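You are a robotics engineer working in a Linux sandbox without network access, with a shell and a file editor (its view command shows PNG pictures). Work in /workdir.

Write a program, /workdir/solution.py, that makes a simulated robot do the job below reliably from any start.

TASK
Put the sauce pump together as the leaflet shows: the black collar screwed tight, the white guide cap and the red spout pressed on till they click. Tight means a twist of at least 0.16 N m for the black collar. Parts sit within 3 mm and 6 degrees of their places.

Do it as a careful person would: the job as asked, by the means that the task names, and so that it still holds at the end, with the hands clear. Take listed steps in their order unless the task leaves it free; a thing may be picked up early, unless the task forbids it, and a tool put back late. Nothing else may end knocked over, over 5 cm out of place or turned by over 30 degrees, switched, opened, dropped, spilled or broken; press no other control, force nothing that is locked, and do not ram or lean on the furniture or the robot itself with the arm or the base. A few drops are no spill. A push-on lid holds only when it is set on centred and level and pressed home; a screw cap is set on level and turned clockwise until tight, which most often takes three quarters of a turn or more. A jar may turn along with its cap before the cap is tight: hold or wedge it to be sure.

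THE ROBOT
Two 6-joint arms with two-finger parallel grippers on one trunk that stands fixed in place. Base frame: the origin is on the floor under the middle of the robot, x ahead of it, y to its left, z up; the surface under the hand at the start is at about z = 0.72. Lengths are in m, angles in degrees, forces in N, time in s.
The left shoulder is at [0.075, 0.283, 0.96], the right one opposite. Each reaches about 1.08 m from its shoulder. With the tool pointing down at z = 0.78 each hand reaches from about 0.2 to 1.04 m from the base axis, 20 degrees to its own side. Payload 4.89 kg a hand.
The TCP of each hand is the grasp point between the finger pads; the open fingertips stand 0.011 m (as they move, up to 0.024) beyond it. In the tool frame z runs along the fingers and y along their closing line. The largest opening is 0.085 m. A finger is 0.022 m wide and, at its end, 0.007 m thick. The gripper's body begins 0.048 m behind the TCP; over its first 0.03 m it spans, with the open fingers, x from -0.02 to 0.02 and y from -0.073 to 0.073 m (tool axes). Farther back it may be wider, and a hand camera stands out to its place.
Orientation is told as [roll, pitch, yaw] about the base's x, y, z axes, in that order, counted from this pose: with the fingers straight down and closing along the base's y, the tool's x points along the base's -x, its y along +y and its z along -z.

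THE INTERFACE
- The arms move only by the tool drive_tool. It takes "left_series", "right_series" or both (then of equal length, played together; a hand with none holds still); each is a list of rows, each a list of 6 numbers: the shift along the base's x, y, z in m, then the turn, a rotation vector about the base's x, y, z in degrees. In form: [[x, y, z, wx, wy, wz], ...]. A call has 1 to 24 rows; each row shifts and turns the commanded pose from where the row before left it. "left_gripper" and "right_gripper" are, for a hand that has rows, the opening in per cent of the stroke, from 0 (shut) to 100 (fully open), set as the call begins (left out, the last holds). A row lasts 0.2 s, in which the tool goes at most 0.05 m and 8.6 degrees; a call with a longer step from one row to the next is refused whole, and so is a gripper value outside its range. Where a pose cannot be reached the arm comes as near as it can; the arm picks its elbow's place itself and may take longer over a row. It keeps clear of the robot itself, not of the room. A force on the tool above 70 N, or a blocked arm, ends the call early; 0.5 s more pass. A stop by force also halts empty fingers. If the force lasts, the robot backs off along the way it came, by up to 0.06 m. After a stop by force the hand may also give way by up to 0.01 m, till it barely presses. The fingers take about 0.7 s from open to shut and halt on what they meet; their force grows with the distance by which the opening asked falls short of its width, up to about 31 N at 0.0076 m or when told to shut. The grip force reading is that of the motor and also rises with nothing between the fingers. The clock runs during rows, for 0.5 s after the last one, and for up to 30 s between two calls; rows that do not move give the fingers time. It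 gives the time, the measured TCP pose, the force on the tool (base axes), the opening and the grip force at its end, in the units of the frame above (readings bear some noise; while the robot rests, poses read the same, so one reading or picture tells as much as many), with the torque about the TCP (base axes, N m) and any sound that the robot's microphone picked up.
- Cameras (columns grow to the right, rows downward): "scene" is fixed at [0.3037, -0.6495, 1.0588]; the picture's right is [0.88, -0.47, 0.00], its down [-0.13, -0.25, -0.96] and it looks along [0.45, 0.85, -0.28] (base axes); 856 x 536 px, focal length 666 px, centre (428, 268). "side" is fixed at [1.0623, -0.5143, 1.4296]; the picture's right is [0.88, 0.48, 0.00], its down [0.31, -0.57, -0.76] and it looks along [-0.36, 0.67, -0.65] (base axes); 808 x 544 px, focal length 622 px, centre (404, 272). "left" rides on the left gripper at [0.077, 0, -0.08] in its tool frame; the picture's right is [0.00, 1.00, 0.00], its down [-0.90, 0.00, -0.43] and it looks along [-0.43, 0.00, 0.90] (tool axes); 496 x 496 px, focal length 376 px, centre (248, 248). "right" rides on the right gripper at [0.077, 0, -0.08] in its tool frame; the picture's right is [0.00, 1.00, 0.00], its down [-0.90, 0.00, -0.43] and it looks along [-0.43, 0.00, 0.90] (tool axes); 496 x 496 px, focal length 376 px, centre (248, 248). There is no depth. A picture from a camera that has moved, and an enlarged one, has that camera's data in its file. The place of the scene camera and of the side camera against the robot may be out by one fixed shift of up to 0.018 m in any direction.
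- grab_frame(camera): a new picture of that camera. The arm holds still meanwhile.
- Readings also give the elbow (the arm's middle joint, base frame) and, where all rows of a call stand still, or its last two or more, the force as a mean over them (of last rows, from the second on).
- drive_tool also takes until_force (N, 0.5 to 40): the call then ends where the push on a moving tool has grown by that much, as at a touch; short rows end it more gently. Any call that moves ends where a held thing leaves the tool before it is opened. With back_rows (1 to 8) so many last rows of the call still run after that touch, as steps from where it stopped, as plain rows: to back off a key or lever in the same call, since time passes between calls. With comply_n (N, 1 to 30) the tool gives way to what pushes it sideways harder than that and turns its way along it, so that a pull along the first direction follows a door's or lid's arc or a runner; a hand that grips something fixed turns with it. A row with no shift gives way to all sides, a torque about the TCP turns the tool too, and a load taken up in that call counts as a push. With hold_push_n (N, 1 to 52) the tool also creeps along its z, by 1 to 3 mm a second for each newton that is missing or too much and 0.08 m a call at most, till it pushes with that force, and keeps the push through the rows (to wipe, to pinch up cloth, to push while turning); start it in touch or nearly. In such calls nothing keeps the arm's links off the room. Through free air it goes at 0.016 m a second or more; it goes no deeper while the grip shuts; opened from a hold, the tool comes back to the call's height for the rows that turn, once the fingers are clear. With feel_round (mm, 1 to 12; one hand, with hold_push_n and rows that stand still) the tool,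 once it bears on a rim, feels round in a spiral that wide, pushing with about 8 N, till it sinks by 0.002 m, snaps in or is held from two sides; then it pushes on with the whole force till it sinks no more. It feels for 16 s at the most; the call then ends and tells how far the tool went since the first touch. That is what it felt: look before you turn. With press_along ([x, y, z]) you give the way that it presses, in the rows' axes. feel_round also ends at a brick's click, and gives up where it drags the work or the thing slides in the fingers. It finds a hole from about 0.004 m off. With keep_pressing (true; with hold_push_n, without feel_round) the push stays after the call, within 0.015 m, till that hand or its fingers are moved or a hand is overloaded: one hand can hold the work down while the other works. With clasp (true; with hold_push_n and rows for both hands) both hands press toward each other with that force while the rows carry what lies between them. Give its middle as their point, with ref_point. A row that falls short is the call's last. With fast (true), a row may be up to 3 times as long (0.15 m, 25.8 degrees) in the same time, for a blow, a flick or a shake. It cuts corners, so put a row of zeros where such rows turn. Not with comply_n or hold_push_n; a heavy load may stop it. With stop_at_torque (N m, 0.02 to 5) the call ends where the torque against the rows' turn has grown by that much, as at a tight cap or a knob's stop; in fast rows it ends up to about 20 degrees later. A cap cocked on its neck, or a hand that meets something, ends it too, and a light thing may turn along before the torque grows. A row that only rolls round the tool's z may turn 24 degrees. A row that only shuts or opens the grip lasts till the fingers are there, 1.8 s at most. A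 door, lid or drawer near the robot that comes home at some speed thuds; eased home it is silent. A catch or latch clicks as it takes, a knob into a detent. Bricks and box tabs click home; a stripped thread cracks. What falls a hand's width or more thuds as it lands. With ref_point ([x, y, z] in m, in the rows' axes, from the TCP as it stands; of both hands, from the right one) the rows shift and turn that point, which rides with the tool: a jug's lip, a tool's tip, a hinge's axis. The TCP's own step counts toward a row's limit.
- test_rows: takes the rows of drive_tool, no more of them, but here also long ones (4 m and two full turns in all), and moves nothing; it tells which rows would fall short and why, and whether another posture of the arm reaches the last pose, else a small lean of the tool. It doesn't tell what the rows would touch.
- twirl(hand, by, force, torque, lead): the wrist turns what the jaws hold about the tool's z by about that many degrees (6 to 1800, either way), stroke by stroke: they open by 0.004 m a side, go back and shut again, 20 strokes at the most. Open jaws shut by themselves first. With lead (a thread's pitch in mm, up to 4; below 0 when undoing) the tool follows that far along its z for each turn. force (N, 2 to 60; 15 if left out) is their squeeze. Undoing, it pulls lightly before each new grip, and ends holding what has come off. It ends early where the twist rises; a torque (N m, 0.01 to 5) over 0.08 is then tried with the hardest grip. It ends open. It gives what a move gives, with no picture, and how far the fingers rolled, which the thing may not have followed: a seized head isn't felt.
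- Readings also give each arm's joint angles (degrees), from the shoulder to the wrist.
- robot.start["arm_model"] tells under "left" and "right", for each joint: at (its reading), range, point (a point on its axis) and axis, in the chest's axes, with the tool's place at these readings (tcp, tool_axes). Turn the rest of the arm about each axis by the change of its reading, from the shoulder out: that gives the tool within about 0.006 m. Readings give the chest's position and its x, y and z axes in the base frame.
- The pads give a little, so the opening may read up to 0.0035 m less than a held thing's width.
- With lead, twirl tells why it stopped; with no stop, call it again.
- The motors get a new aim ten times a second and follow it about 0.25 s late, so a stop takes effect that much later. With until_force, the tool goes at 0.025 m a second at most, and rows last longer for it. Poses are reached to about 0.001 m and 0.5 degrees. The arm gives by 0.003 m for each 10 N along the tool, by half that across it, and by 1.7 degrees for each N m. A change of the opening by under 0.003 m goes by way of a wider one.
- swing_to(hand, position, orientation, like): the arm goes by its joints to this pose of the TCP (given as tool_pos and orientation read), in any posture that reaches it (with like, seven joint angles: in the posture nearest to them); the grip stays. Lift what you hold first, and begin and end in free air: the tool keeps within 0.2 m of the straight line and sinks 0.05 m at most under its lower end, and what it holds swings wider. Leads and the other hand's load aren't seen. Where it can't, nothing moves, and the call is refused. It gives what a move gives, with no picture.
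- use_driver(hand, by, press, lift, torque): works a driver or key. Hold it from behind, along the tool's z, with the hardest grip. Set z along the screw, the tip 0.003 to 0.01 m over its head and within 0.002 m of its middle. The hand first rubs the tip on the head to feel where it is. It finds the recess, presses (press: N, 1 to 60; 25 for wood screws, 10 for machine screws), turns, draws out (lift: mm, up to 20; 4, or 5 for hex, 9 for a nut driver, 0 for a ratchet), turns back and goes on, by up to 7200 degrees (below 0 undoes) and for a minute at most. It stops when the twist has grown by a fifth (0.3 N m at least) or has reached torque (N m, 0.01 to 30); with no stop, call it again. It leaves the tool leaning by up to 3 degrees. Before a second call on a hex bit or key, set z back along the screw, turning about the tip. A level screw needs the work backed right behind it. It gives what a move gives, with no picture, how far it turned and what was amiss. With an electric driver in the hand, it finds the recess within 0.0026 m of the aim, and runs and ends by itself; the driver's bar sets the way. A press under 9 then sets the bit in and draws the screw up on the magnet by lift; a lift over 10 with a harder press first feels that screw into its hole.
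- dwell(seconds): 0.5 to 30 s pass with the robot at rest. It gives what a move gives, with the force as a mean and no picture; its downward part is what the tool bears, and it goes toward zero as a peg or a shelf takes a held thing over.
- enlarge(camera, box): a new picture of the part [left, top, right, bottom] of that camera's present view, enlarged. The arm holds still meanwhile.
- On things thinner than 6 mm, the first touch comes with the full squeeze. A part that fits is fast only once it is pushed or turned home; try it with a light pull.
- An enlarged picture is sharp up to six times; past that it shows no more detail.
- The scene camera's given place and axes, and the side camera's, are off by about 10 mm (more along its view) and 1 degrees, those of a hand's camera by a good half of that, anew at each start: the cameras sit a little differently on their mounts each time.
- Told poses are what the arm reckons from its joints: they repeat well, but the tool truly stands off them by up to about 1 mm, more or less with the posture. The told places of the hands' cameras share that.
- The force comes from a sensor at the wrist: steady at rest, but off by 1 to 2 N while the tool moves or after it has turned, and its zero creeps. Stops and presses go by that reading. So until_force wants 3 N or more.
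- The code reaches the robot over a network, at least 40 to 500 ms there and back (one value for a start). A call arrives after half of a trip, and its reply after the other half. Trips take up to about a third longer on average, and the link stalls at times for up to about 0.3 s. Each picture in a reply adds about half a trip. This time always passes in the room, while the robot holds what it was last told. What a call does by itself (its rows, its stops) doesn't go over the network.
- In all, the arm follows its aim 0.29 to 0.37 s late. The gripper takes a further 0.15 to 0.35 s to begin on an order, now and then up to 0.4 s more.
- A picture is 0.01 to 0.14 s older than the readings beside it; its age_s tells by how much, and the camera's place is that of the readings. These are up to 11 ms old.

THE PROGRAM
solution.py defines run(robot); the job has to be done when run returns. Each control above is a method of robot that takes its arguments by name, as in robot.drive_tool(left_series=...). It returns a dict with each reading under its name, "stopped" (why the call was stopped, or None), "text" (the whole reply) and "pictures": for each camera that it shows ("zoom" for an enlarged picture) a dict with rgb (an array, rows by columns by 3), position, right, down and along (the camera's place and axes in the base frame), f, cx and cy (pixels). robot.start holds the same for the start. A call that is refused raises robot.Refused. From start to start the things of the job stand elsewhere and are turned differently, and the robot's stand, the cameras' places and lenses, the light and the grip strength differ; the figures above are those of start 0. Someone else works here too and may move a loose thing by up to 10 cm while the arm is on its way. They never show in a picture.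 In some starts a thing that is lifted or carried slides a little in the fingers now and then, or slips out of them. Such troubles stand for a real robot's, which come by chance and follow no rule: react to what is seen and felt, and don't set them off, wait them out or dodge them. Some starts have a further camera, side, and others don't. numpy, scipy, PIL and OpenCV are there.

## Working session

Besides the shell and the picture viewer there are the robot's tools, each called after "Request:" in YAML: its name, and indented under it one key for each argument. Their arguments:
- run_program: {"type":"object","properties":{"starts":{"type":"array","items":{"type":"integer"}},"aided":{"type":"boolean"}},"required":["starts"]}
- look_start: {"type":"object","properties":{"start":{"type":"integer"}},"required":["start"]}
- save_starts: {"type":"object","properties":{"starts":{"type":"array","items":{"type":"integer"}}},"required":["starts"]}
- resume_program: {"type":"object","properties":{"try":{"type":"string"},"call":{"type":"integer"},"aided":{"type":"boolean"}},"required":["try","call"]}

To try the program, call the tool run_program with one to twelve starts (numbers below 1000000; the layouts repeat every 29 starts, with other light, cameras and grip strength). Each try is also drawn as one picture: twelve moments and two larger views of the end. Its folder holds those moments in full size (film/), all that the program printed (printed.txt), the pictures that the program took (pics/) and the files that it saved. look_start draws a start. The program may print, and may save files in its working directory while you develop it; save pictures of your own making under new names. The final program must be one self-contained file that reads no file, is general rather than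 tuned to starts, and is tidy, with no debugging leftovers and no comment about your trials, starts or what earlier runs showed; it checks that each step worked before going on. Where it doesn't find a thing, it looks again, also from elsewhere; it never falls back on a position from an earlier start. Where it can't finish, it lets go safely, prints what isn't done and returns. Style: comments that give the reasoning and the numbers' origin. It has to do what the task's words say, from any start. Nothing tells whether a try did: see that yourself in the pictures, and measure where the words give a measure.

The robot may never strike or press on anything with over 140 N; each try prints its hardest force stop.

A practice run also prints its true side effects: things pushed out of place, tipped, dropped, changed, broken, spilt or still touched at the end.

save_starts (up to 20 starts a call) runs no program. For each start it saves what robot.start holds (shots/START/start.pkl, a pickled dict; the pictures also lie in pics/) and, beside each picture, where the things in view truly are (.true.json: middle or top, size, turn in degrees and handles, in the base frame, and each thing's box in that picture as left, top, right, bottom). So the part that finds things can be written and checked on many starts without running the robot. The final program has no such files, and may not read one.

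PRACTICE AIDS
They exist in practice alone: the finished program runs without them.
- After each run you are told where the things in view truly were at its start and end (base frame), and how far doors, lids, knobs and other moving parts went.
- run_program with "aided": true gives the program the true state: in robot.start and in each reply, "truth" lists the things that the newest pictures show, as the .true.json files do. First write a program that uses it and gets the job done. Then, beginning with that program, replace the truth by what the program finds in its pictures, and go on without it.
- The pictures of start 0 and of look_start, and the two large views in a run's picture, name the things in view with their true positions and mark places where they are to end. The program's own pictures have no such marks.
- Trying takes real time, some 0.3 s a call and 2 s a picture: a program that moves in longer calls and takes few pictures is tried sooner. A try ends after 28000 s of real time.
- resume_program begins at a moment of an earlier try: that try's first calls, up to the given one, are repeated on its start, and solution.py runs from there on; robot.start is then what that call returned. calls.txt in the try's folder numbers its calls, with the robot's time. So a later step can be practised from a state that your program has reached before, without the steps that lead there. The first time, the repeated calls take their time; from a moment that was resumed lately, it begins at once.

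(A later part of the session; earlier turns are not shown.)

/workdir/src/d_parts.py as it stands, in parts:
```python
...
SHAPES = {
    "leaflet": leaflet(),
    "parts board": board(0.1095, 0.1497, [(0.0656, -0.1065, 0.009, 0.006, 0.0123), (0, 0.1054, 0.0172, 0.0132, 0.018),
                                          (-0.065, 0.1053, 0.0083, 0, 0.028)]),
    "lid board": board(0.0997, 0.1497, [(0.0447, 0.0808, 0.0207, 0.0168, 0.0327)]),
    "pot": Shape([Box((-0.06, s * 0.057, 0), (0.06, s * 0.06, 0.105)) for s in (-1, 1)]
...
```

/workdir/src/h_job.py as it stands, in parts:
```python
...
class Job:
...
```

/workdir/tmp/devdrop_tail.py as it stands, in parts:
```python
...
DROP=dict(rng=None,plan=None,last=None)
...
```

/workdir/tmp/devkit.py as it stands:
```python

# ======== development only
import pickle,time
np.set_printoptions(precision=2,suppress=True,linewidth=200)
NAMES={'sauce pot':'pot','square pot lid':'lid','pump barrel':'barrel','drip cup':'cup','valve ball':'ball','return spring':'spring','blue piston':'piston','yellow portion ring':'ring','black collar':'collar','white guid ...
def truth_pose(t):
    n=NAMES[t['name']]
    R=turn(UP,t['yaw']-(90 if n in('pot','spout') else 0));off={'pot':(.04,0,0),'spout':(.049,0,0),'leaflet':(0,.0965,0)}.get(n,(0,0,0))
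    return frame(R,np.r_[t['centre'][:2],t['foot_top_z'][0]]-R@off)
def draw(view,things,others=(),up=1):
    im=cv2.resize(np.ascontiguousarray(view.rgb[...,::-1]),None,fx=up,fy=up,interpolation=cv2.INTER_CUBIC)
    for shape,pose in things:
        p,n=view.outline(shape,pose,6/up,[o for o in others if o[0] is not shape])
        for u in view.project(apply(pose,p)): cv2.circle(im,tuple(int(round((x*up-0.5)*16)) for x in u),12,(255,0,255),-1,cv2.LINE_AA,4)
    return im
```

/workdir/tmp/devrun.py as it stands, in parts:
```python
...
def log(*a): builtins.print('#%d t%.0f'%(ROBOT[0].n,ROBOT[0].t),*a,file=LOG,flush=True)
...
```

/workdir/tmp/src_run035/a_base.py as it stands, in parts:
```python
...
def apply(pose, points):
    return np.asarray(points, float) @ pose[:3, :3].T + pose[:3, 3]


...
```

```bash
cd /workdir && cat tmp/devrun.py && echo ------- && cat tmp/devdrop_tail.py && echo ------ && cat tmp/build.py && echo ----- && cat tmp/mc.py && awk 'length>120' src/*.py | wc -l
```

```text
# ======== logging harness
BORE=False
LOG=open('log.txt','w');TRUTH={};COUNT=[0];ROBOT=[None]
import builtins,traceback
def log(*a): builtins.print('#%d t%.0f'%(ROBOT[0].n,ROBOT[0].t),*a,file=LOG,flush=True)
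def print(*a): builtins.print('#%d t%.0f'%(ROBOT[0].n,ROBOT[0].t),*a);log('PRINT',*a)
class Logged:
    def __init__(s,robot): s.robot=robot;s.start=robot.start;s.Refused=robot.Refused;s.n=0;s.t=0;ROBOT[0]=s
    def __getattr__(s,k):
        f=getattr(s.robot,k)
        def call(**a):
            if s.t>2600: raise SystemError('time')
            r=f(**a);s.n+=1;s.t=r.get('t',s.t)
            if r.get('pictures'):
                for t in r.get('truth') or []: TRUTH[NAMES.get(t['name'],t['name'])]=dict(t,n=s.n)
            if k in('drive_tool','twirl','dwell'):
                h='right' if 'right_series' in a or a.get('hand')=='right' else 'left'
                extra={x:y for x,y in r.items() if not x.startswith(('left_','right_','chest','left joints','right joints')) and x not in('t','text','truth','pictures') and not x.startswith('stopped in') and y}
                opt={x:(round(y,1) if isinstance(y,float) else y) for x,y in a.items() if not x.endswith('series')}
                log('   ',k[:5],h[0],len(a.get(h+'_series',[])),opt or '',r[h+'_tool_pos'],'F',r[h+'_ft_force'],'T',r[h+'_torque'],'o',r[h+'_opening'],{x:(y[:y.find(';')][-40:] if x=='stopped' and 'was asked' in y else y) for x,y in extra.items()} or '')
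            return r
        return call
def wrapfit(f):
    def fit(self,name,pose,views,freedom,span,*a,**k):
        caller=[c for c in [x.name for x in traceback.extract_stack()][::-1] if c not in('measure','look_at','fit')][0]
        t0=time.process_time();p,share=f(self,name,pose,views,freedom,span,*a,**k);COUNT[0]+=1;tr=TRUTH.get(name);err=''
        if tr and tr['n']==self.robot.n:
            off={'pot':(.04,0,.0525),'spout':(.049,0,.0135)}.get(name,SHAPES[name].middle)
            err='ERR %s tilt %.0f true %s'%(((apply(p,off)-tr['centre'])*1e3).round(1),angle_between(p[:3,2],UP),tr['tilt'])
            if name in('pot','spout','lid'): err+=' yaw %.1f'%wrap(bearing(p[:3,0])-tr['yaw'],90)
        log('FIT f%03d %s %s share %.2f moved'%(COUNT[0],caller,name,share),(difference(pose,p)*[1e3,1e3,1e3,1,1,1]).round(1),'at',(p[:3,3]*1000).round(1),err,'%.1fs'%(time.process_time()-t0))
        if views:
            ims=[cv2.resize(draw(v,[(SHAPES[name],p)],self.things(name)),(496,496)) for v in views]
            cv2.imwrite('f%03d_%s.jpg'%(COUNT[0],name),np.hstack(ims))
            pickle.dump(dict(name=name,pose=pose,found=p,share=share,freedom=freedom,span=span,truth=tr,poses=self.poses,loads=[(a.load,a.pose@a.held) for a in self.arms if a.load],
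                views=[dict(tool=v.tool,pose=v.pose,f=v.f,centre=v.centre,rgb=cv2.imencode('.jpg',v.rgb,[1,95])[1],opening=v.opening) for v in views]),open('f%03d.pkl'%COUNT[0],'wb'))
        return p,share
    return fit
import sys
Job.fit=wrapfit(Job.fit)
def wraplook(f):
    def look(self,*a,**k):
        v=f(self,*a,**k);v.opening=self.opening;return v
    return look
Arm.look=wraplook(Arm.look)
def traced(name):
    f=getattr(Job,name)
    def g(self,*a,**k):
        if name=='fit_part': save(self,a[0]+str(self.robot.n))
        if name=='fit_part' and a[0] in('ball','spring') and a[0] not in self.lookouts and BORE:
            self.lookouts[a[0]]=self.lookouts['collar'];keep=dict(self.poses);log('EMPTY BORE');self.check(a[0]);self.poses=keep;del self.lookouts[a[0]]
        t0=time.process_time();r=f(self,*a,**k)
        if name=='plan':
            if sys._getframe(1).f_code.co_name=='fetch': log('PLAN',a[0],r and (r.arm.hand,'cost %.1f lean %.0f'%(r.cost,angle_between(-r.tool[:3,2],self.poses[a[0]][:3,2])),r.opening,r.direct),'%.1fs'%(time.process_time()-t0))
        elif name=='survey':
            log('SURVEY %.0fs'%(time.process_time()-t0),{n:(None if n not in self.poses else ((apply(self.poses[n],{'pot':(.04,0,.0525),'spout':(.049,0,.0135)}.get(n,SHAPES[n].middle))-TRUTH[n]['centre'])*1e3).round().astype(int).tolist() if n in TRUTH else self.poses[n][:3,3].round(3).tolist()) for n in SHAPES if n!='leaflet'})
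        elif name=='calibrate': log('CAL',[round(x.mount_share,2) for x in self.arms])
        elif name=='fit_part': log('DONE',a[0])
        elif name=='lower': log('LOWER',a[0].load,r,'rest %.1f'%((self.height(a[0].pose@a[0].held)-a[2])*1e3))
        elif name=='check': log('CHECK',a[0],r)
        else: log(name.upper(),*[x for x in a if isinstance(x,str)])
        return r
    setattr(Job,name,g)
for n in('plan','survey','calibrate','fit_part','set_down','drag','lower','check'): traced(n)
def save(job,tag):
    pickle.dump(dict(n=job.robot.n,model=MODEL,arms=[{k:v for k,v in vars(a).items() if k not in('robot','kinematics')} for a in job.arms],job={**{k:v for k,v in vars(job).items() if k not in('robot','arms','prepare','draw_pot_near')},'fixtures':[(getattr(s.solids[0],'half',None),s.solids[0].at,p) for s,p in job.fixtures],'lookouts':{n:(job.arms.index(a),p) for n,(a,p) in job.lookouts.items()}}),open('state_'+tag+'.pkl','wb'))
def run(robot):
    global MODEL
    robot=Logged(robot);state=globals().get('STATE')
    if state:
        r=robot.dwell(seconds=.5);state=pickle.loads(base64.b64decode(STATES[min(STATES,key=lambda t:abs(t-r['t']))]))
        MODEL=state['model'];robot.n=state['n']+1;robot.start={**MODEL,**r}
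    else: MODEL={k:robot.start[k] for k in('arm_model','chest axes','chest position')}
    job=Job(robot)
    if state:
        vars(job).update(state['job']);job.prepare=job.draw_pot_near=lambda:None;job.fixtures=[(SMOKER if h is None else Shape([Box(-h,h,at)]),p) for h,at,p in job.fixtures];job.lookouts={n:(job.arms[a],p) for n,(a,p) in job.lookouts.items()}
        for a,d in zip(job.arms,state['arms']): vars(a).update(d)
    try: job.work()
    except Exception as e: traceback.print_exc(file=LOG);print('CRASH',repr(e)[:100])
-------

# ======== practice drops
import zlib
DROP=dict(rng=None,plan=None,last=None)
def wrapfollow(f):
    def follow(self,poses,opening=None,**options):
        if DROP['rng'] is None:
            DROP['rng']=rng=np.random.default_rng(zlib.crc32(self.robot.start['pictures']['scene']['rgb'].tobytes()) if 'scene' in self.robot.start.get('pictures',{}) else 1)
            DROP['plan']={} if globals().get('STATE') else {n:('carry' if rng.random()<.7 else 'lower') for n in rng.choice(list(STEPS),NDROP,replace=False,p=np.array([3,3,1,1,1,1,1,1,3,3])/18)}
            log('DROPS',DROP['plan'])
        rng=DROP['rng'];name=self.load;caller=sys._getframe(1).f_code.co_name
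        if name and DROP['plan'].get(name)=={'go':'carry','lower':'lower'}.get(caller,0):
            del DROP['plan'][name];k=int(rng.integers(1,len(poses)) if caller=='go' else rng.integers(1,12)) if len(poses)>1 else 1
            f(self,poses[:k],opening,**options);self.load=None;self.heard=''
            f(self,poses[k:k+3] or [self.aim],STEPS[name].width+.008);self.robot.dwell(seconds=1)
            DROP['last']=name;log('DROPPED',name,caller,k,len(poses),'from',(self.pose@self.held)[:3,3].round(3))
            raise Trouble(f'the {name} was let fall')
        return f(self,poses,opening,**options)
    return follow
Arm.follow=wrapfollow(Arm.follow)
def wrapsurvey(f):
    def survey(self):
        f(self);n=DROP['last']
        if n and n not in self.fitted:
            t=TRUTH.get(n);rel=None if t is None else apply(inverse(self.poses['pot']),t['centre']).round(3)
            log('LANDED',n,t and (t['centre'],'tilt',t['tilt'],'seen at',t['n'],'rel pot',rel.tolist()),'found',n in self.poses and (apply(self.poses[n],SHAPES[n].middle).round(3).tolist(),round(angle_between(self.poses[n][:3,2],UP))))
            DROP['count']=DROP.get('count',0)+1 if DROP.get('who')==n else 1;DROP['who']=n
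            if DROP['count']>=3: raise SystemError('gave up on '+n)
    return survey
Job.survey=wrapsurvey(Job.survey)
NDROP=5
------
import sys,glob,base64,os,pickle
s=''.join(open(f).read() for f in sorted(glob.glob('/workdir/src/*.py')))
if len(sys.argv)>1:
    s+=open('/workdir/tmp/devkit.py').read()
    if len(sys.argv)>2:
        S={}
        for f in sys.argv[2:]:
            st=pickle.load(open(f,'rb')) if 0 else None
            n=''.join(c for c in os.path.basename(f) if c.isdigit())
            t=[float(l.split()[1]) for l in open(os.path.dirname(f)+'/calls.txt') if l.split()[0]==n][0]
            S[t]=base64.b64encode(open(f,'rb').read()).decode()
        s+='\nimport base64\nSTATES=%r\nSTATE=True\n'%S
    s+=open(sys.argv[1]).read()
open('/workdir/solution.py','w').write(s);compile(s,'solution.py','exec')
-----
import sys
A=sys.argv[1:];sys.argv=sys.argv[:1]
exec(open('tmp/tp.py').read())
seed=int(A[0])
def scene(s,n,job,P):
    job.poses=dict(P);job.out=[];job.cur=n;job.mishaps={k:[] for k in STEPS};job.origins={};job.fast=set();job.lookouts={}
    job.fitted=list(STEPS)[:list(STEPS).index(n)];job.move_pump(P['pot'])
    for arm in job.arms: arm.load=None;arm.follow([arm.facing(PARK[arm.hand])],.085)
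def landing(job,n,rest,rng,P):
    things=job.things(n);a,b=P[n][:3,3],job.place(n)[:3,3]
    for _ in range(500):
        c=a+(b-a)*rng.uniform(-.2,1.2)+rng.normal(0,.05,3);c[2]=0
        i,j=np.round((c[:2]-CELLS[0,0])/CELL).astype(int)
        if not(0<=i<CELLS.shape[0] and 0<=j<CELLS.shape[1] and job.table[i,j]): continue
        p=frame(turn(UP,rng.uniform(0,360)),c)@rest;lv=level_under(apply(p,SHAPES[n].corners),things)
        if np.ptp(lv): continue
        p=shifted(p,UP*lv[0])
        if clearance(placed(p,load_balls(n,np.eye(4)))+(0,0,.001,0),things+job.fixtures[1:])>(0 if abs(rest[2,2])<.05 or abs(rest[2,2])>.999 else -.004): return p
if __name__=='__main__':
 for s in map(int,A[1].split(',')):
  job=fake(s);job.fixtures=[TRUNK,*job.search.room(job.poses['leaflet'])]
  job.drag=lambda arm,tool,shift:job.poses.__setitem__('pot',shifted(job.poses['pot'],shift))
  for arm in job.arms: arm.follow([arm.facing(PARK[arm.hand])],.085)
  job.draw_pot_near();P=dict(job.poses)
  for n in A[2:] or STEPS:
    for k,rest in enumerate(rests(n)):
        rng=np.random.default_rng([seed,s,list(STEPS).index(n),k]);scene(s,n,job,P);p=landing(job,n,rest,rng,P)
        if p is None: continue
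        job.poses[n]=p;job.origins[n]=P[n];t=time.time()
        for attempt in range(4):
            try: job.insert(job.fetch(n));r='ok';break
            except Trouble as e:
                r='FAIL %s'%e;job.out.append('[%s]'%e)
                if 'get at' in r: break
        print(s,n,k,round(angle_between(rest[:3,2],UP)),apply(inverse(P['pot']),apply(p,SHAPES[n].middle)).round(3).tolist(),''.join(job.out),r,'%.0fs'%(time.time()-t),flush=True)
0
```

```bash
cd /workdir && cat tmp/tp.py && cat tmp/tp_c.txt | head -40; diff -r src tmp/src_run035 | head -150
```

```text
exec(open('tmp/dev.py').read())
class R: pass
def fake(s):
    r=R();r.start=pickle.load(open(f'/workdir/shots/{s}/start.pkl','rb'))
    job=Job(r);D=load(s);V=views(D,s,'survey')[:9];job.search=Search([V[0::2],V[1::2]]);job.table=job.search.table
    job.poses=pickle.load(open(f'data/p{s}.pkl','rb'));job.out=[]
    for n,tr in D['truth'].items():
        if NAMES.get(n)=='ball': job.poses['ball']=frame(origin=np.array(tr['centre'])-UP*.008)
        elif NAMES.get(n) in SHAPES and tr['tilt']==0: job.poses[NAMES[n]]=truth_pose(tr)
        elif NAMES.get(n) in SHAPES and tr['tilt']<45:
            n=NAMES[n];best=None;c=np.array(tr['centre'])
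            for a in range(0,360,15):
                Rm=turn(heading(a),tr['tilt'])@turn(UP,tr['yaw']-(90 if n=='spout' else 0));p=frame(Rm,c-Rm@SHAPES[n].middle)
                g=clearance(np.c_[apply(p,SHAPES[n].corners),np.zeros(len(SHAPES[n].corners))],[(SHAPES[b],job.poses[b]) for b in('parts board','lid board','pot')])
                if best is None or g>best[0]: best=(g,p)
            job.poses[n]=best[1]
    for arm in job.arms:
        def follow(poses,opening=None,arm=arm,**k):
            arm.aim=arm.pose=(poses or [arm.pose])[-1];arm.heard+='snap';arm.joints=arm.kinematics.solve(arm.pose)[0];arm.opening=opening or arm.opening;job.rows+=len(poses)
            if not np.isfinite(arm.joints).all(): job.out.append('UNREACHABLE');arm.joints=arm.kinematics.home
            return False
        def open_to(o,arm=arm): arm.opening=o if arm.opening<o else o+.008
        def look(*a,arm=arm):
            v=R();v.eye=apply(arm.pose,MOUNT[:3,3]);return v
        arm.follow,arm.open_to,arm.look=follow,open_to,look
        arm.twirl=lambda d,arm=arm:(d,True)
    job.fit=lambda name,pose,views,*a:(pose.copy(),1 if views else 0);job.rows=0
    def pick(name,plan,pick=job.pick):
        job.out.append('%s%s%.0f/%.0f '%('' if name==job.cur else name+'>',plan.arm.hand[0],angle_between(-plan.tool[:3,2],job.poses[name][:3,2]),plan.cost));pick(name,plan)
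    job.pick=pick
    def set_down(arm,f=job.set_down):
        n=arm.load;f(arm);p=job.poses[n];job.poses[n]=shifted(p,UP*(level_under(p[None,:3,3],job.things())[0]-apply(p,SHAPES[n].corners)[:,2].min()))
    job.set_down=set_down
    def hand_over(arm,f=job.hand_over):
        t=time.time()
        r=f(arm);job.out.append('%s(%.0fs) '%('HO' if r else 'noHO',time.time()-t));return r
    job.hand_over=hand_over;job.evidence=lambda *a:0
    return job
if __name__=='__main__':
  for s in map(int,sys.argv[1:]):
    job=fake(s);t=time.time()
    P,job.poses=job.poses,{}
    for arm in job.arms:
        for o in OUTLOOKS[arm.hand]:
            try: job.travel(arm,arm.facing(*o))
            except Trouble as e: job.out.append(f'outlook {o} {e}')
    job.poses=P;job.fixtures=[TRUNK,*job.search.room(P['leaflet'])];job.check=lambda n:(job.go_to_lookout(n),True)[1]
    if hasattr(job,'draw_pot_near'):
        job.drag=lambda arm,tool,shift:(job.out.append('DRAG%s '%(shift[:2]*1e3).round()),job.poses.__setitem__('pot',shifted(job.poses['pot'],shift)))
        job.draw_pot_near()
    for n in STEPS:
        job.out.append(n[:4]+':');job.cur=n;st=STEPS[n]
        try:
            job.fit_part(n);continue
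        except Trouble as e:
            job.out.append('FAIL(%s)'%e);pose=job.place(n,st.home)
            for arm in job.arms: arm.load=None;arm.follow([arm.facing(PARK[arm.hand])])
        job.poses[n]=shifted(pose,-UP*(job.height(pose)-st.home));job.fitted.append(n)
    print(s,''.join(job.out),job.rows,'%.0fs'%(time.time()-t),flush=True)
0 lid:l0/1 barr:l0/1 coll:r0/4 l0/1 ball:r15/3 spri:l0/1 pist:l0/0 cap:l0/2 ring:r15/5 cup:l0/2 spou:l0/2  1662 102s
1 lid:l0/1 barr:l45/6 l15/2 coll:l15/6 l0/1 ball:l0/2 spri:l0/1 pist:l0/1 cap:l0/2 ring:l0/2 cup:l15/2 spou:l0/2  1419 171s
2 lid:l0/1 barr:l45/7 l0/1 coll:l0/1 ball:l15/5 spri:r60/9 l0/0 pist:l0/0 cap:l0/2 ring:l0/2 cup:l15/2 spou:r0/2  1618 75s
3 lid:l0/1 barr:l0/1 coll:r30/7 l0/1 ball:l0/1 spri:l15/2 pist:l0/0 cap:r0/5 l0/2 ring:l0/2 cup:l0/1 spou:l0/1  1652 52s
4 DRAG[-37. -19.] lid:l0/1 barr:l0/2 coll:l0/1 ball:l0/2 spri:l0/0 pist:r15/1 cap:r15/3 ring:l0/1 cup:l30/5 spou:l0/1  1511 33s
5 lid:l0/1 barr:l45/7 l0/1 coll:l0/1 ball:l0/2 spri:l0/0 pist:l0/0 cap:l0/2 ring:l0/2 cup:l0/1 spou:l15/4  1403 36s
6 lid:l0/1 barr:l45/6 l0/1 coll:l0/1 ball:l0/2 spri:l0/0 pist:l0/0 cap:l0/2 ring:l0/1 cup:l0/1 spou:l0/1  1351 28s
7 lid:l0/1 barr:r45/7 l0/1 coll:l0/1 ball:l0/2 spri:l0/0 pist:l0/0 cap:r15/3 ring:r15/3 cup:l30/3 spou:l0/2  1534 49s
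8 lid:l0/1 barr:l0/1 coll:l0/1 ball:l0/1 spri:l0/1 pist:l15/1 cap:l15/3 ring:l0/2 cup:l0/1 spou:r0/4 l0/1  1467 49s
9 DRAG[-38.  18.] lid:l0/1 barr:l15/2 coll:l0/1 ball:l0/2 spri:r15/2 pist:l15/1 cap:l15/3 ring:l0/3 cup:l30/5 spou:r15/3  1433 78s
10 lid:l0/2 barr:l0/1 coll:l0/1 ball:l0/1 spri:l0/0 pist:l15/1 cap:l0/2 ring:l0/1 cup:l45/5 spou:l0/1  1320 48s
11 lid:l0/1 barr:l15/2 coll:l0/1 ball:l0/2 spri:r0/3 l15/1 pist:l15/1 cap:r0/5 l15/3 ring:r15/6 l15/3 cup:l0/1 spou:l15/2  1778 40s
12 lid:l15/2 barr:l15/3 coll:l0/1 ball:l0/2 spri:l0/0 pist:l0/0 cap:l0/2 ring:l0/2 cup:l0/1 spou:l0/1  1329 53s
13 lid:l0/1 barr:l60/8 l0/1 coll:l0/1 ball:l0/2 spri:l0/0 pist:l0/0 cap:r30/7 l0/2 ring:l0/1 cup:l0/1 spou:l15/3  1540 48s
14 lid:l0/1 barr:l0/1 coll:l0/1 ball:l0/2 spri:l60/9 l0/0 pist:l120/15 HO(5s) l0/0 cap:l0/2 ring:l0/2 cup:l15/4 l0/1 spou:l0/1  1594 70s
15 lid:l0/1 barr:l15/4 coll:r0/1 ball:l0/2 spri:l0/0 pist:l0/0 cap:l0/2 ring:l0/2 cup:l15/2 spou:l0/2  1337 31s
16 lid:l0/2 barr:l0/1 coll:l0/1 ball:l15/3 spri:l0/1 pist:l0/0 cap:l0/2 ring:l0/2 cup:l45/6 l0/3 spou:l0/1  1363 32s
17 lid:l0/1 barr:l15/4 coll:r0/4 l0/1 ball:l0/2 spri:l0/0 pist:l0/0 cap:l15/3 ring:l0/1 cup:l0/2 spou:l0/2  1461 22s
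18 lid:l0/1 barr:l45/7 l0/1 coll:l0/1 ball:l0/1 spri:l0/0 pist:l0/0 cap:l0/2 ring:l15/3 cup:l15/3 spou:l0/1  1401 23s
19 lid:l0/1 barr:l15/2 coll:l0/1 ball:l0/1 spri:l0/0 pist:l0/0 cap:l0/2 ring:l15/3 cup:l15/3 spou:r0/2  1337 24s
diff -r src/d_parts.py tmp/src_run035/d_parts.py
117c117
< # toward which of its sides.
---
> # toward which of its sides. The spring and the ring are the same either way up.
121,122c121
< TWO_SIDED = ("collar", "cap", "cup", "spout")       # these can land upside down
< REVERSIBLE = ("spring", "ring")                     # these are the same either way up
---
> TWO_SIDED = ("collar", "cap", "cup", "spout")
133,136d131
< 
< 
< def reversed_pose(name, pose):
<     return pose @ turned_about(SHAPES[name].middle, [1, 0, 0], 180)
diff -r src/g_scene.py tmp/src_run035/g_scene.py
35,38d34
< def cell(point):
<     return tuple(np.clip(np.round((point[:2] - CELLS[0, 0]) / CELL), 0, np.subtract(CELLS.shape[:2], 1)).astype(int))
< 
< 
diff -r src/h_job.py tmp/src_run035/h_job.py
196c196
<             starts.append(reversed_pose(name, pose))
---
>             starts.append(pose @ turned_about(shape.middle, [1, 0, 0], 180))
366,404d365
<     def plan_either_way(self, name, staging):
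<         """The same, but a lying part that is alike at both ends is given the handier one for its top."""
<         pose, plan = self.poses[name], self.plan(name, staging)
<         if name in REVERSIBLE and abs(pose[2, 2]) < 0.5:
<             self.poses[name] = reversed_pose(name, pose)
<             other = self.plan(name, staging)
<             if other and not (plan and plan.cost < other.cost):
<                 return other
<             self.poses[name] = pose
<         return plan
< 
<     def plan_push(self, name):
<         """How to push a part with the shut fingertips to where it has more room: an arm, a tool pose and a shift."""
<         pose, balls, pushes = self.poses[name], load_balls(name, np.eye(4)), []
<         middle, corners = apply(pose, SHAPES[name].middle), apply(pose, SHAPES[name].corners)
<         # Tall things and the table's edge count as far as the hand is wide.
<         crowding = ndimage.gaussian_filter(1.0 * ((height_map(self.things(name)) > 0.05) | (self.table == 0)),
<                                            0.06 / CELL)
<         slants = [UP] + [UP + slant * heading(angle) for slant in (0.27, 0.58) for angle in range(0, 360, 45)]
<         tools = np.array([frame(align(UP, slant) @ turn(UP, roll) @ TOOL_DOWN) @ frame(origin=-UP * fingertip(0))
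<                           for slant in slants for roll in range(0, 360, 30)])
<         hand = hand_balls(0)
<         for angle, length in itertools.product(range(0, 360, 30), (0.05, 0.09, 0.13)):
<             way = heading(angle)
<             gain = crowding[cell(middle)] - crowding[cell(middle + length * way)]
<             slid = np.array([shifted(pose, way * length * k / 8 + UP * 0.004) for k in range(1, 9)])
<             if gain < 0.02 or clearance(placed(slid, balls), self.things(name) + self.fixtures).min() < 0:
<                 continue
<             # The fingertips, 22 mm wide, start 7 mm behind the part and pass just over a board's height.
<             behind = middle - way * (np.max((middle - corners) @ way) + 0.018)
<             starts = frame(origin=np.r_[behind[:2], corners[:, 2].min() + 0.0095]) @ tools
<             starts = starts[clearance(placed(starts, hand), [(SHAPES[name], pose)]) > 0.002]
<             shift = way * (length + 0.007)
<             for arm in self.arms if len(starts) else ():
<                 shifts = [UP * 0.02, UP * HOVER, shift / 3, shift * 2 / 3, shift, shift + UP * HOVER]
<                 costs, _ = rate(arm, starts, shifts, hand, self.obstacles(arm, name))
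<                 pushes.append((costs.min() - 30 * gain, arm, starts[np.argmin(costs)], shift))
<         return min((push for push in pushes if np.isfinite(push[0])), key=lambda push: push[0], default=[0])[1:]
< 
421c382
<         """Sets aside a loose part that keeps the hands from this one, or else pushes this one out of its corner."""
---
>         """Sets aside a loose part that keeps the hands from this one."""
432,442c393,394
<         push = self.plan_push(name)
<         if not push:
<             self.doubts[name].append(apply(self.poses[name], SHAPES[name].middle))
<             raise Trouble(f"no hand can get at the {name}")
<         arm, tool, shift = push
<         self.travel(arm, shifted(tool, UP * HOVER), 0)
<         if not arm.touch(tool):
<             arm.touch(shifted(tool, shift), 6, 0.004)
<         arm.lift(HOVER)
<         self.poses[name] = shifted(self.poses[name], shift)
<         raise Trouble(f"the {name} had to be pushed out of a corner")
---
>         self.doubts[name].append(apply(self.poses[name], SHAPES[name].middle))
>         raise Trouble(f"no hand can get at the {name}")
554c506
<             plan = self.plan_either_way(name, STAGING * (1 + 3 * moves))
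---
>             plan = self.plan(name, STAGING * (1 + 3 * moves))
```

```bash
cd /workdir && cat > tmp/devforce_tail.py <<'EOF'

# ======== forced rare paths after a practice drop
NDROP=4
FORCE=dict(done=set(),mode=None)
_plan,_push,_stand,_takings,_set=Job.plan,Job.plan_push,can_stand,takings,Job.set_down
def plan(self,name,*a,**k):
    if name==DROP['last'] and name not in FORCE['done'] and name!='lid':
        FORCE['done'].add(name)
        FORCE['mode']='lay' if abs(self.poses[name][2,2])<.5 and DROP['rng'].random()<.5 else 'push'
        log('FORCE',name,FORCE['mode']);DROP['count']=-2
    if FORCE['mode']=='push': return None
    r=_plan(self,name,*a,**k)
    if r is None: FORCE['mode']=None
    return r
def plan_push(self,name):
    FORCE['mode']=None;r=_push(self,name)
    log('PUSH',name,r and (r[0].hand,r[1][:3,3].round(3),r[1][:3,2].round(2),r[2].round(3)),'from',apply(self.poses[name],SHAPES[name].middle).round(3));return r
def can_stand(*a): return FORCE['mode']!='lay' and _stand(*a)
def takings(*a): return [] if FORCE['mode']=='lay' else _takings(*a)
def set_down(self,arm):
    try: return _set(self,arm)
    finally: FORCE['mode']=None
Job.plan,Job.plan_push,Job.set_down=plan,plan_push,set_down
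EOF
sed 's/p=np.array(\[3,3,1,1,1,1,1,1,3,3\])\/18/p=np.array([0,2,2,0,2,2,2,4,1,2])\/17/' tmp/devdrop_tail.py > tmp/dd2.py && grep -c "2,4,1,2" tmp/dd2.py
cat tmp/devrun.py tmp/dd2.py tmp/devforce_tail.py > tmp/devforce.py; python3 tmp/build.py tmp/devforce.py
```

```text
1
```

Request:
run_program:
  starts: [88,93,94,95,96,97]
  aided: true

```text
start 88: the program ran to its end; ended at 1348 s after 528 calls; force stops 0; side effects: none; picture: runs/036_start88/film.png
truly, at the start (base frame, m): sauce pot middle [0.794, 0.052, 0.772], turned -129.0 degrees; square pot lid middle [0.859, 0.356, 0.742], turned 140.0 degrees; pump barrel middle [0.996, 0.114, 0.783], turned -145.0 degrees; drip cup middle [0.991, 0.252, 0.743], turned 140.0 degrees; valve ball middle [0.472, 0.027, 0.736], turned -32.0 degrees; return spring middle [0.493, -0.018, 0.77], turned 38.0 degrees; blue piston middle [0.721, -0.122, 0.769], turned -152.0 degrees; yellow portion ring middle [0.647, 0.019, 0.727], turned -25.0 degrees; black collar middle [0.355, -0.05, 0.734], turned 80.0 degrees; white guide cap middle [0.559, -0.074, 0.734], turned 1.0 degrees; red spout middle [0.59, 0.133, 0.733], turned -131.0 degrees; pump parts board middle [0.541, -0.095, 0.734], turned -135.0 degrees; sauce board middle [0.47, -0.173, 0.614], turned -135.0 degrees; take-away box right lid wing middle [0.547, 0.049, 0.611], turned to 0.0 degrees (shut 90.0, open 0.0); pot lid board middle [0.88, 0.244, 0.736], turned -135.0 degrees
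truly, at the end (base frame, m): sauce pot middle [0.798, 0.055, 0.772], turned -137.0 degrees; square pot lid middle [0.825, 0.026, 0.831], turned 133.0 degrees; pump barrel middle [0.825, 0.026, 0.807], turned 154.0 degrees; drip cup middle [0.75, 0.107, 0.745], turned 106.0 degrees; valve ball middle [0.825, 0.026, 0.758], turned -137.0 degrees; return spring middle [0.825, 0.026, 0.795], turned 32.0 degrees; blue piston middle [0.824, 0.025, 0.879], turned -148.0 degrees; yellow portion ring middle [0.824, 0.025, 0.882], turned 4.0 degrees; black collar middle [0.825, 0.026, 0.844], turned 91.0 degrees; white guide cap middle [0.825, 0.026, 0.869], turned 24.0 degrees; red spout middle [0.791, 0.061, 0.92], turned -137.0 degrees
truly, parts that move: take-away box right lid wing turns from 90 (shut) to 0 (open) degrees: 0 at the start, 0 to 0 on the way, 0 at the end; take-away box right front ear turns from 90 (shut) to 0 (open) degrees: -0 at the start, -0 to -0 on the way, -0 at the end; take-away box right side turns from 90 (shut) to 0 (open) degrees: 0 at the start, 0 to 0 on the way, 0 at the end; take-away box right back ear turns from 90 (shut) to 0 (open) degrees: 0 at the start, 0 to 0 on the way, 0 at the end
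#118 t275 collar: the collar was let fall
#149 t361 collar: no hand can get at the collar
#241 t662 spring: the spring was let fall
#271 t736 spring: no hand can get at the spring
#393 t1011 cup: the cup was let fall
#433 t1108 spout: the spout was let fall
#463 t1187 spout: no hand can get at the spout
#528 t1348 The pump is put together.

start 93: the program ran to its end; ended at 1473 s after 568 calls; force stops 0; side effects: pump cup is still touched; picture: runs/036_start93/film.png
truly, at the start (base frame, m): sauce pot middle [0.721, 0.141, 0.772], turned -135.0 degrees; square pot lid middle [0.815, 0.408, 0.742], turned -133.0 degrees; pump barrel middle [0.996, 0.134, 0.783], turned 57.0 degrees; drip cup middle [0.859, 0.256, 0.743], turned -110.0 degrees; valve ball middle [0.373, 0.059, 0.728], turned -172.0 degrees; return spring middle [0.557, 0.202, 0.762], turned -101.0 degrees; blue piston middle [0.863, 0.071, 0.761], turned 45.0 degrees; yellow portion ring middle [0.643, 0.267, 0.727], turned -4.0 degrees; black collar middle [0.498, -0.008, 0.737], turned 132.0 degrees; white guide cap middle [0.389, -0.113, 0.726], turned 146.0 degrees; red spout middle [0.669, -0.024, 0.74], turned 134.0 degrees; pump parts board middle [0.541, -0.025, 0.734], turned -135.0 degrees; pot lid board middle [0.882, 0.31, 0.736], turned -138.0 degrees
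truly, at the end (base frame, m): sauce pot middle [0.721, 0.141, 0.772], turned -135.0 degrees; square pot lid middle [0.75, 0.113, 0.831], turned -135.0 degrees; pump barrel middle [0.749, 0.113, 0.807], turned 18.0 degrees; drip cup middle [0.506, -0.107, 0.969], turned -108.0 degrees; valve ball middle [0.749, 0.113, 0.758], turned -104.0 degrees; return spring middle [0.748, 0.114, 0.794], turned -114.0 degrees; blue piston middle [0.749, 0.113, 0.878], turned 26.0 degrees; yellow portion ring middle [0.749, 0.112, 0.882], turned -45.0 degrees; black collar middle [0.75, 0.113, 0.844], turned -165.0 degrees; white guide cap middle [0.749, 0.113, 0.869], turned 180.0 degrees; red spout middle [0.669, -0.024, 0.74], turned 134.0 degrees; pump parts board middle [0.541, -0.025, 0.734], turned -135.0 degrees
: the arm was blocked (forearm on something outside); the commanded pose is now the measured one
#473 t1244 cup: the right hand stopped: stopped in row 17 (right hand): the arm was blocked (forearm on something outside); the commanded pose is now the measured one
#480 t1260 cup: the right hand stopped: stopped in row 17 (right hand): the arm was blocked; the commanded pose is now the measured one
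#487 t1278 cup: the right hand stopped: stopped in row 17 (right hand): the arm was blocked (forearm on something outside); the commanded pose is now the measured one
#494 t1294 cup: the right hand stopped: stopped in row 17 (right hand): the arm was blocked (forearm on something outside); the commanded pose is now the measured one
#501 t1311 cup: the right hand stopped: stopped in row 17 (right hand): the arm was blocked (forearm on something outside); the commanded pose is now the measured one
#508 t1327 cup: the right hand stopped: stopped in row 17 (right hand): the arm was blocked (forearm on something outside); the commanded pose is now the measured one
#515 t1344 cup: the right hand stopped: stopped in row 17 (right hand): the arm was blocked; the commanded pose is now the measured one
#519 t1356 leaving: the right hand stopped: stopped in row 17 (right hand): the arm was blocked; the commanded pose is now the measured one
#526 t1374 leaving: the right hand stopped: stopped in row 17 (right hand): the arm was blocked (forearm on something outside); the commanded pose is now the measured one
#533 t1390 leaving: the right hand stopped: stopped in row 17 (right hand): the arm was blocked (forearm on something outside); the commanded pose is now the measured one
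#540 t1407 leaving: the right hand stopped: stopped in row 17 (right hand): the arm was blocked; the commanded pose is now the measured one
#547 t1424 leaving: the right hand stopped: stopped in row 17 (right hand): the arm was blocked (forearm on something outside); the commanded pose is now the measured one
#554 t1441 leaving: the right hand stopped: stopped in row 17 (right hand): the arm was blocked; the commanded pose is now the measured one
#561 t1457 leaving: the right hand stopped: stopped in row 17 (right hand): the arm was blocked; the commanded pose is now the measured one
#568 t1473 leaving: the right hand stopped: stopped in row 17 (right hand): the arm was blocked (forearm on something outside); the commanded pose is now the measured one
#568 t1473 Not fitted: cup (still in a hand), spout

start 94: the program ran to its end; ended at 1246 s after 450 calls; force stops 0; side effects: pump spout on the floor; picture: runs/036_start94/film.png
truly, at the start (base frame, m): sauce pot middle [0.777, 0.076, 0.772], turned -142.0 degrees; square pot lid middle [0.879, 0.298, 0.742], turned 103.0 degrees; pump barrel middle [0.989, 0.015, 0.783], turned -42.0 degrees; drip cup middle [1.009, 0.222, 0.743], turned 105.0 degrees; valve ball middle [0.447, -0.025, 0.728], turned 120.0 degrees; return spring middle [0.686, 0.199, 0.762], turned -124.0 degrees; blue piston middle [0.583, 0.031, 0.769], turned -75.0 degrees; yellow portion ring middle [0.866, -0.066, 0.727], turned -89.0 degrees; black collar middle [0.423, -0.085, 0.734], turned -160.0 degrees; white guide cap middle [0.767, -0.288, 0.726], turned -145.0 degrees; red spout middle [0.718, -0.137, 0.741], turned -144.0 degrees; pump parts board middle [0.612, -0.095, 0.734], turned -135.0 degrees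; leaflet middle [1.034, -0.153, 0.853], turned -130.0 degrees; sauce board middle [0.541, -0.173, 0.614], turned -135.0 degrees
truly, at the end (base frame, m): sauce pot middle [0.777, 0.076, 0.772], turned -142.0 degrees; square pot lid middle [0.802, 0.045, 0.831], turned 128.0 degrees; pump barrel middle [0.802, 0.044, 0.807], turned 46.0 degrees; drip cup middle [0.734, 0.131, 0.745], turned 67.0 degrees; valve ball middle [0.802, 0.044, 0.758], turned 109.0 degrees; return spring middle [0.803, 0.045, 0.794], turned -134.0 degrees; blue piston middle [0.802, 0.044, 0.878], turned -7.0 degrees; yellow portion ring middle [0.802, 0.044, 0.882], turned -115.0 degrees; black collar middle [0.802, 0.045, 0.844], turned 179.0 degrees; white guide cap middle [0.802, 0.044, 0.869], turned -152.0 degrees; red spout middle [0.577, 0.675, 0.013], turned -5.0 degrees; pump parts board middle [0.612, -0.095, 0.734], turned -135.0 degrees
#99 t256 collar: the fingers missed the collar
#192 t566 spring: the spring was let fall
#238 t665 piston: the piston was let fall
#302 t824 ring: the ring was let fall
#364 t963 spout: the spout was let fall
#396 t1048 spout: the spout is nowhere to be seen
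#428 t1168 spout: the spout is nowhere to be seen
#450 t1245 CRASH SystemError('gave up on spout')

start 95: the program ran to its end; ended at 1751 s after 592 calls; force stops 0; side effects: none; picture: runs/036_start95/film.png
truly, at the start (base frame, m): sauce pot middle [0.764, 0.193, 0.772], turned -95.0 degrees; square pot lid middle [0.723, 0.352, 0.742], turned -91.0 degrees; pump barrel middle [0.893, 0.486, 0.791], turned -10.0 degrees; drip cup middle [0.819, 0.48, 0.743], turned -34.0 degrees; valve ball middle [0.633, 0.014, 0.736], turned -159.0 degrees; return spring middle [0.812, -0.084, 0.77], turned 107.0 degrees; blue piston middle [0.895, -0.03, 0.769], turned 113.0 degrees; yellow portion ring middle [0.645, -0.264, 0.727], turned 22.0 degrees; black collar middle [0.719, -0.084, 0.737], turned -12.0 degrees; white guide cap middle [0.592, -0.148, 0.733], turned 135.0 degrees; red spout middle [0.854, -0.212, 0.733], turned 122.0 degrees; pump parts board middle [0.747, -0.084, 0.734], turned -89.0 degrees; pot lid board middle [0.75, 0.395, 0.736], turned -90.0 degrees
truly, at the end (base frame, m): sauce pot middle [0.765, 0.194, 0.772], turned -96.0 degrees; square pot lid middle [0.805, 0.189, 0.831], turned -96.0 degrees; pump barrel middle [0.805, 0.189, 0.807], turned -50.0 degrees; drip cup middle [0.695, 0.201, 0.745], turned -81.0 degrees; valve ball middle [0.805, 0.189, 0.758], turned -106.0 degrees; return spring middle [0.805, 0.189, 0.794], turned 97.0 degrees; blue piston middle [0.805, 0.19, 0.878], turned 28.0 degrees; yellow portion ring middle [0.806, 0.19, 0.882], turned -3.0 degrees; black collar middle [0.805, 0.189, 0.844], turned 28.0 degrees; white guide cap middle [0.805, 0.189, 0.869], turned -153.0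 degrees; red spout middle [0.757, 0.195, 0.921], turned -96.0 degrees
#152 t484 piston: the piston was let fall
#207 t640 piston: the piston is nowhere to be seen
#244 t773 piston: the piston slipped out of the fingers
#280 t867 piston: the piston is nowhere to be seen
#315 t1015 piston: the piston had to be pushed out of a corner
#419 t1286 ring: the ring was let fall
#459 t1386 cup: the cup was let fall
#502 t1508 spout: the spout was let fall
#529 t1582 spout: no hand can get at the spout
#592 t1751 The pump is put together.

start 96: the program ran to its end; ended at 1396 s after 544 calls; force stops 0; side effects: none; picture: runs/036_start96/film.png
truly, at the start (base frame, m): sauce pot middle [0.857, 0.06, 0.772], turned -135.0 degrees; square pot lid middle [0.871, 0.304, 0.742], turned 41.0 degrees; pump barrel middle [0.719, 0.201, 0.783], turned -121.0 degrees; drip cup middle [1.078, 0.266, 0.743], turned -57.0 degrees; valve ball middle [0.66, 0.053, 0.736], turned 101.0 degrees; return spring middle [0.871, -0.125, 0.762], turned 116.0 degrees; blue piston middle [0.503, -0.17, 0.761], turned 108.0 degrees; yellow portion ring middle [0.706, 0.063, 0.727], turned -117.0 degrees; black collar middle [0.554, -0.109, 0.737], turned -79.0 degrees; white guide cap middle [0.621, 0.162, 0.726], turned 27.0 degrees; red spout middle [0.773, -0.187, 0.738], turned -74.0 degrees; pump parts board middle [0.647, -0.06, 0.734], turned -135.0 degrees; sauce board middle [0.576, -0.138, 0.614], turned -135.0 degrees; sauce cup middle [0.516, -0.078, 0.632], turned -135.0 degrees
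truly, at the end (base frame, m): sauce pot middle [0.821, 0.076, 0.772], turned -135.0 degrees; square pot lid middle [0.849, 0.048, 0.831], turned 45.0 degrees; pump barrel middle [0.849, 0.048, 0.807], turned -165.0 degrees; drip cup middle [0.772, 0.126, 0.745], turned -133.0 degrees; valve ball middle [0.849, 0.048, 0.758], turned 68.0 degrees; return spring middle [0.849, 0.049, 0.794], turned 135.0 degrees; blue piston middle [0.849, 0.048, 0.878], turned 61.0 degrees; yellow portion ring middle [0.849, 0.048, 0.882], turned -71.0 degrees; black collar middle [0.849, 0.048, 0.844], turned -107.0 degrees; white guide cap middle [0.849, 0.048, 0.869], turned 62.0 degrees; red spout middle [0.815, 0.083, 0.921], turned -136.0 degrees
truly, parts that move: take-away box back wall turns from 90 (shut) to 0 (open) degrees: -0 at the start, -0 to -0 on the way, -0 at the end; take-away box lid turns from 90 (shut) to 0 (open) degrees: 0 at the start, 0 to 0 on the way, 0 at the end; take-away box right back ear turns from 90 (shut) to 0 (open) degrees: 0 at the start, 0 to 0 on the way, 0 at the end; take-away box right side turns from 90 (shut) to 0 (open) degrees: 0 at the start, 0 to 0 on the way, 0 at the end; take-away box right front ear turns from 90 (shut) to 0 (open) degrees: -0 at the start, -0 to -0 on the way, -0 at the end; take-away box front wall turns from 90 (shut) to 0 (open) degrees: -0 at the start, -0 to -0 on the way, -0 at the end; take-away box right lid wing turns from 90 (shut) to 0 (open) degrees: 0 at the start, 0 to 0 on the way, 0 at the end; take-away box inner wall turns from 90 (shut) to 0 (open) degrees: -0 at the start, -0 to -0 on the way, -0 at the end
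#93 t220 collar: the collar was let fall
#123 t301 collar: no hand can get at the collar
#200 t568 spring: the spring is not where it was expected
#263 t723 piston: the piston was let fall
#294 t807 piston: no hand can get at the piston
#331 t897 piston: the piston slipped out of the fingers
#451 t1168 ring: the ring was let fall
#496 t1272 cup: the cup was let fall
#544 t1396 The pump is put together.

start 97: the program ran to its end; ended at 1852 s after 700 calls; force stops 0; side effects: pump spout is still touched; picture: runs/036_start97/film.png
truly, at the start (base frame, m): sauce pot middle [0.708, 0.157, 0.772], turned 145.0 degrees; square pot lid middle [0.96, 0.323, 0.742], turned -133.0 degrees; pump barrel middle [0.905, 0.42, 0.791], turned -69.0 degrees; drip cup middle [1.072, 0.209, 0.735], turned 74.0 degrees; valve ball middle [0.481, 0.115, 0.736], turned 54.0 degrees; return spring middle [0.585, -0.005, 0.77], turned 59.0 degrees; blue piston middle [0.91, 0.088, 0.761], turned -4.0 degrees; yellow portion ring middle [0.464, -0.167, 0.727], turned -78.0 degrees; black collar middle [0.537, 0.045, 0.737], turned 90.0 degrees; white guide cap middle [0.337, -0.005, 0.726], turned -48.0 degrees; red spout middle [0.721, -0.118, 0.733], turned 132.0 degrees; pump parts board middle [0.541, -0.025, 0.734], turned -135.0 degrees; pot lid board middle [0.88, 0.315, 0.736], turned -135.0 degrees
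truly, at the end (base frame, m): sauce pot middle [0.709, 0.156, 0.772], turned 144.0 degrees; square pot lid middle [0.685, 0.124, 0.831], turned -126.0 degrees; pump barrel middle [0.685, 0.123, 0.807], turned -129.0 degrees; drip cup middle [0.75, 0.212, 0.745], turned 14.0 degrees; valve ball middle [0.685, 0.123, 0.758], turned 104.0 degrees; return spring middle [0.684, 0.124, 0.794], turned 57.0 degrees; blue piston middle [0.684, 0.123, 0.878], turned -60.0 degrees; yellow portion ring middle [0.685, 0.123, 0.882], turned 59.0 degrees; black collar middle [0.685, 0.124, 0.844], turned 159.0 degrees; white guide cap middle [0.685, 0.123, 0.869], turned 27.0 degrees; red spout middle [0.771, 0.002, 1.068], turned -143.0 degrees; pump parts board middle [0.546, -0.036, 0.734], turned -136.0 degrees; leaflet middle [1.003, -0.095, 0.853], turned -135.0 degrees
#80 t206 collar: the collar was let fall
#115 t320 collar: the collar had to be pushed out of a corner
#273 t751 ring: the ring was let fall
#308 t846 ring: the ring had to be pushed out of a corner
#368 t995 cup: the cup was let fall
#398 t1072 cup: no hand can get at the cup
#461 t1218 spout: the spout was let fall
#495 t1324 spout: the spout had to be pushed out of a corner
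#527 t1411 spout: the spout is not where it was expected
#563 t1508 spout: the spout slipped out of the fingers
#602 t1616 spout: the spout has slid in the fingers
#610 t1632 spout: the fingers missed the spout
#619 t1654 spout: the fingers missed the spout
#628 t1676 spout: the fingers missed the spout
#637 t1698 leaving: the fingers missed the spout
#646 t1720 leaving: the fingers missed the spout
#655 t1742 leaving: the fingers missed the spout
#664 t1764 leaving: the fingers missed the spout
#673 t1786 leaving: the fingers missed the spout
#682 t1808 leaving: the fingers missed the spout
#691 t1828 leaving: the fingers missed the spout
#700 t1852 leaving: the fingers missed the spout
#700 t1852 Not fitted: spout (still in a hand)
```

```bash
cd /workdir; grep -n -A400 "DROPPED cup" runs/036_start93/log.txt | cut -c1-330 | head -120
```

```text
(no output)
```

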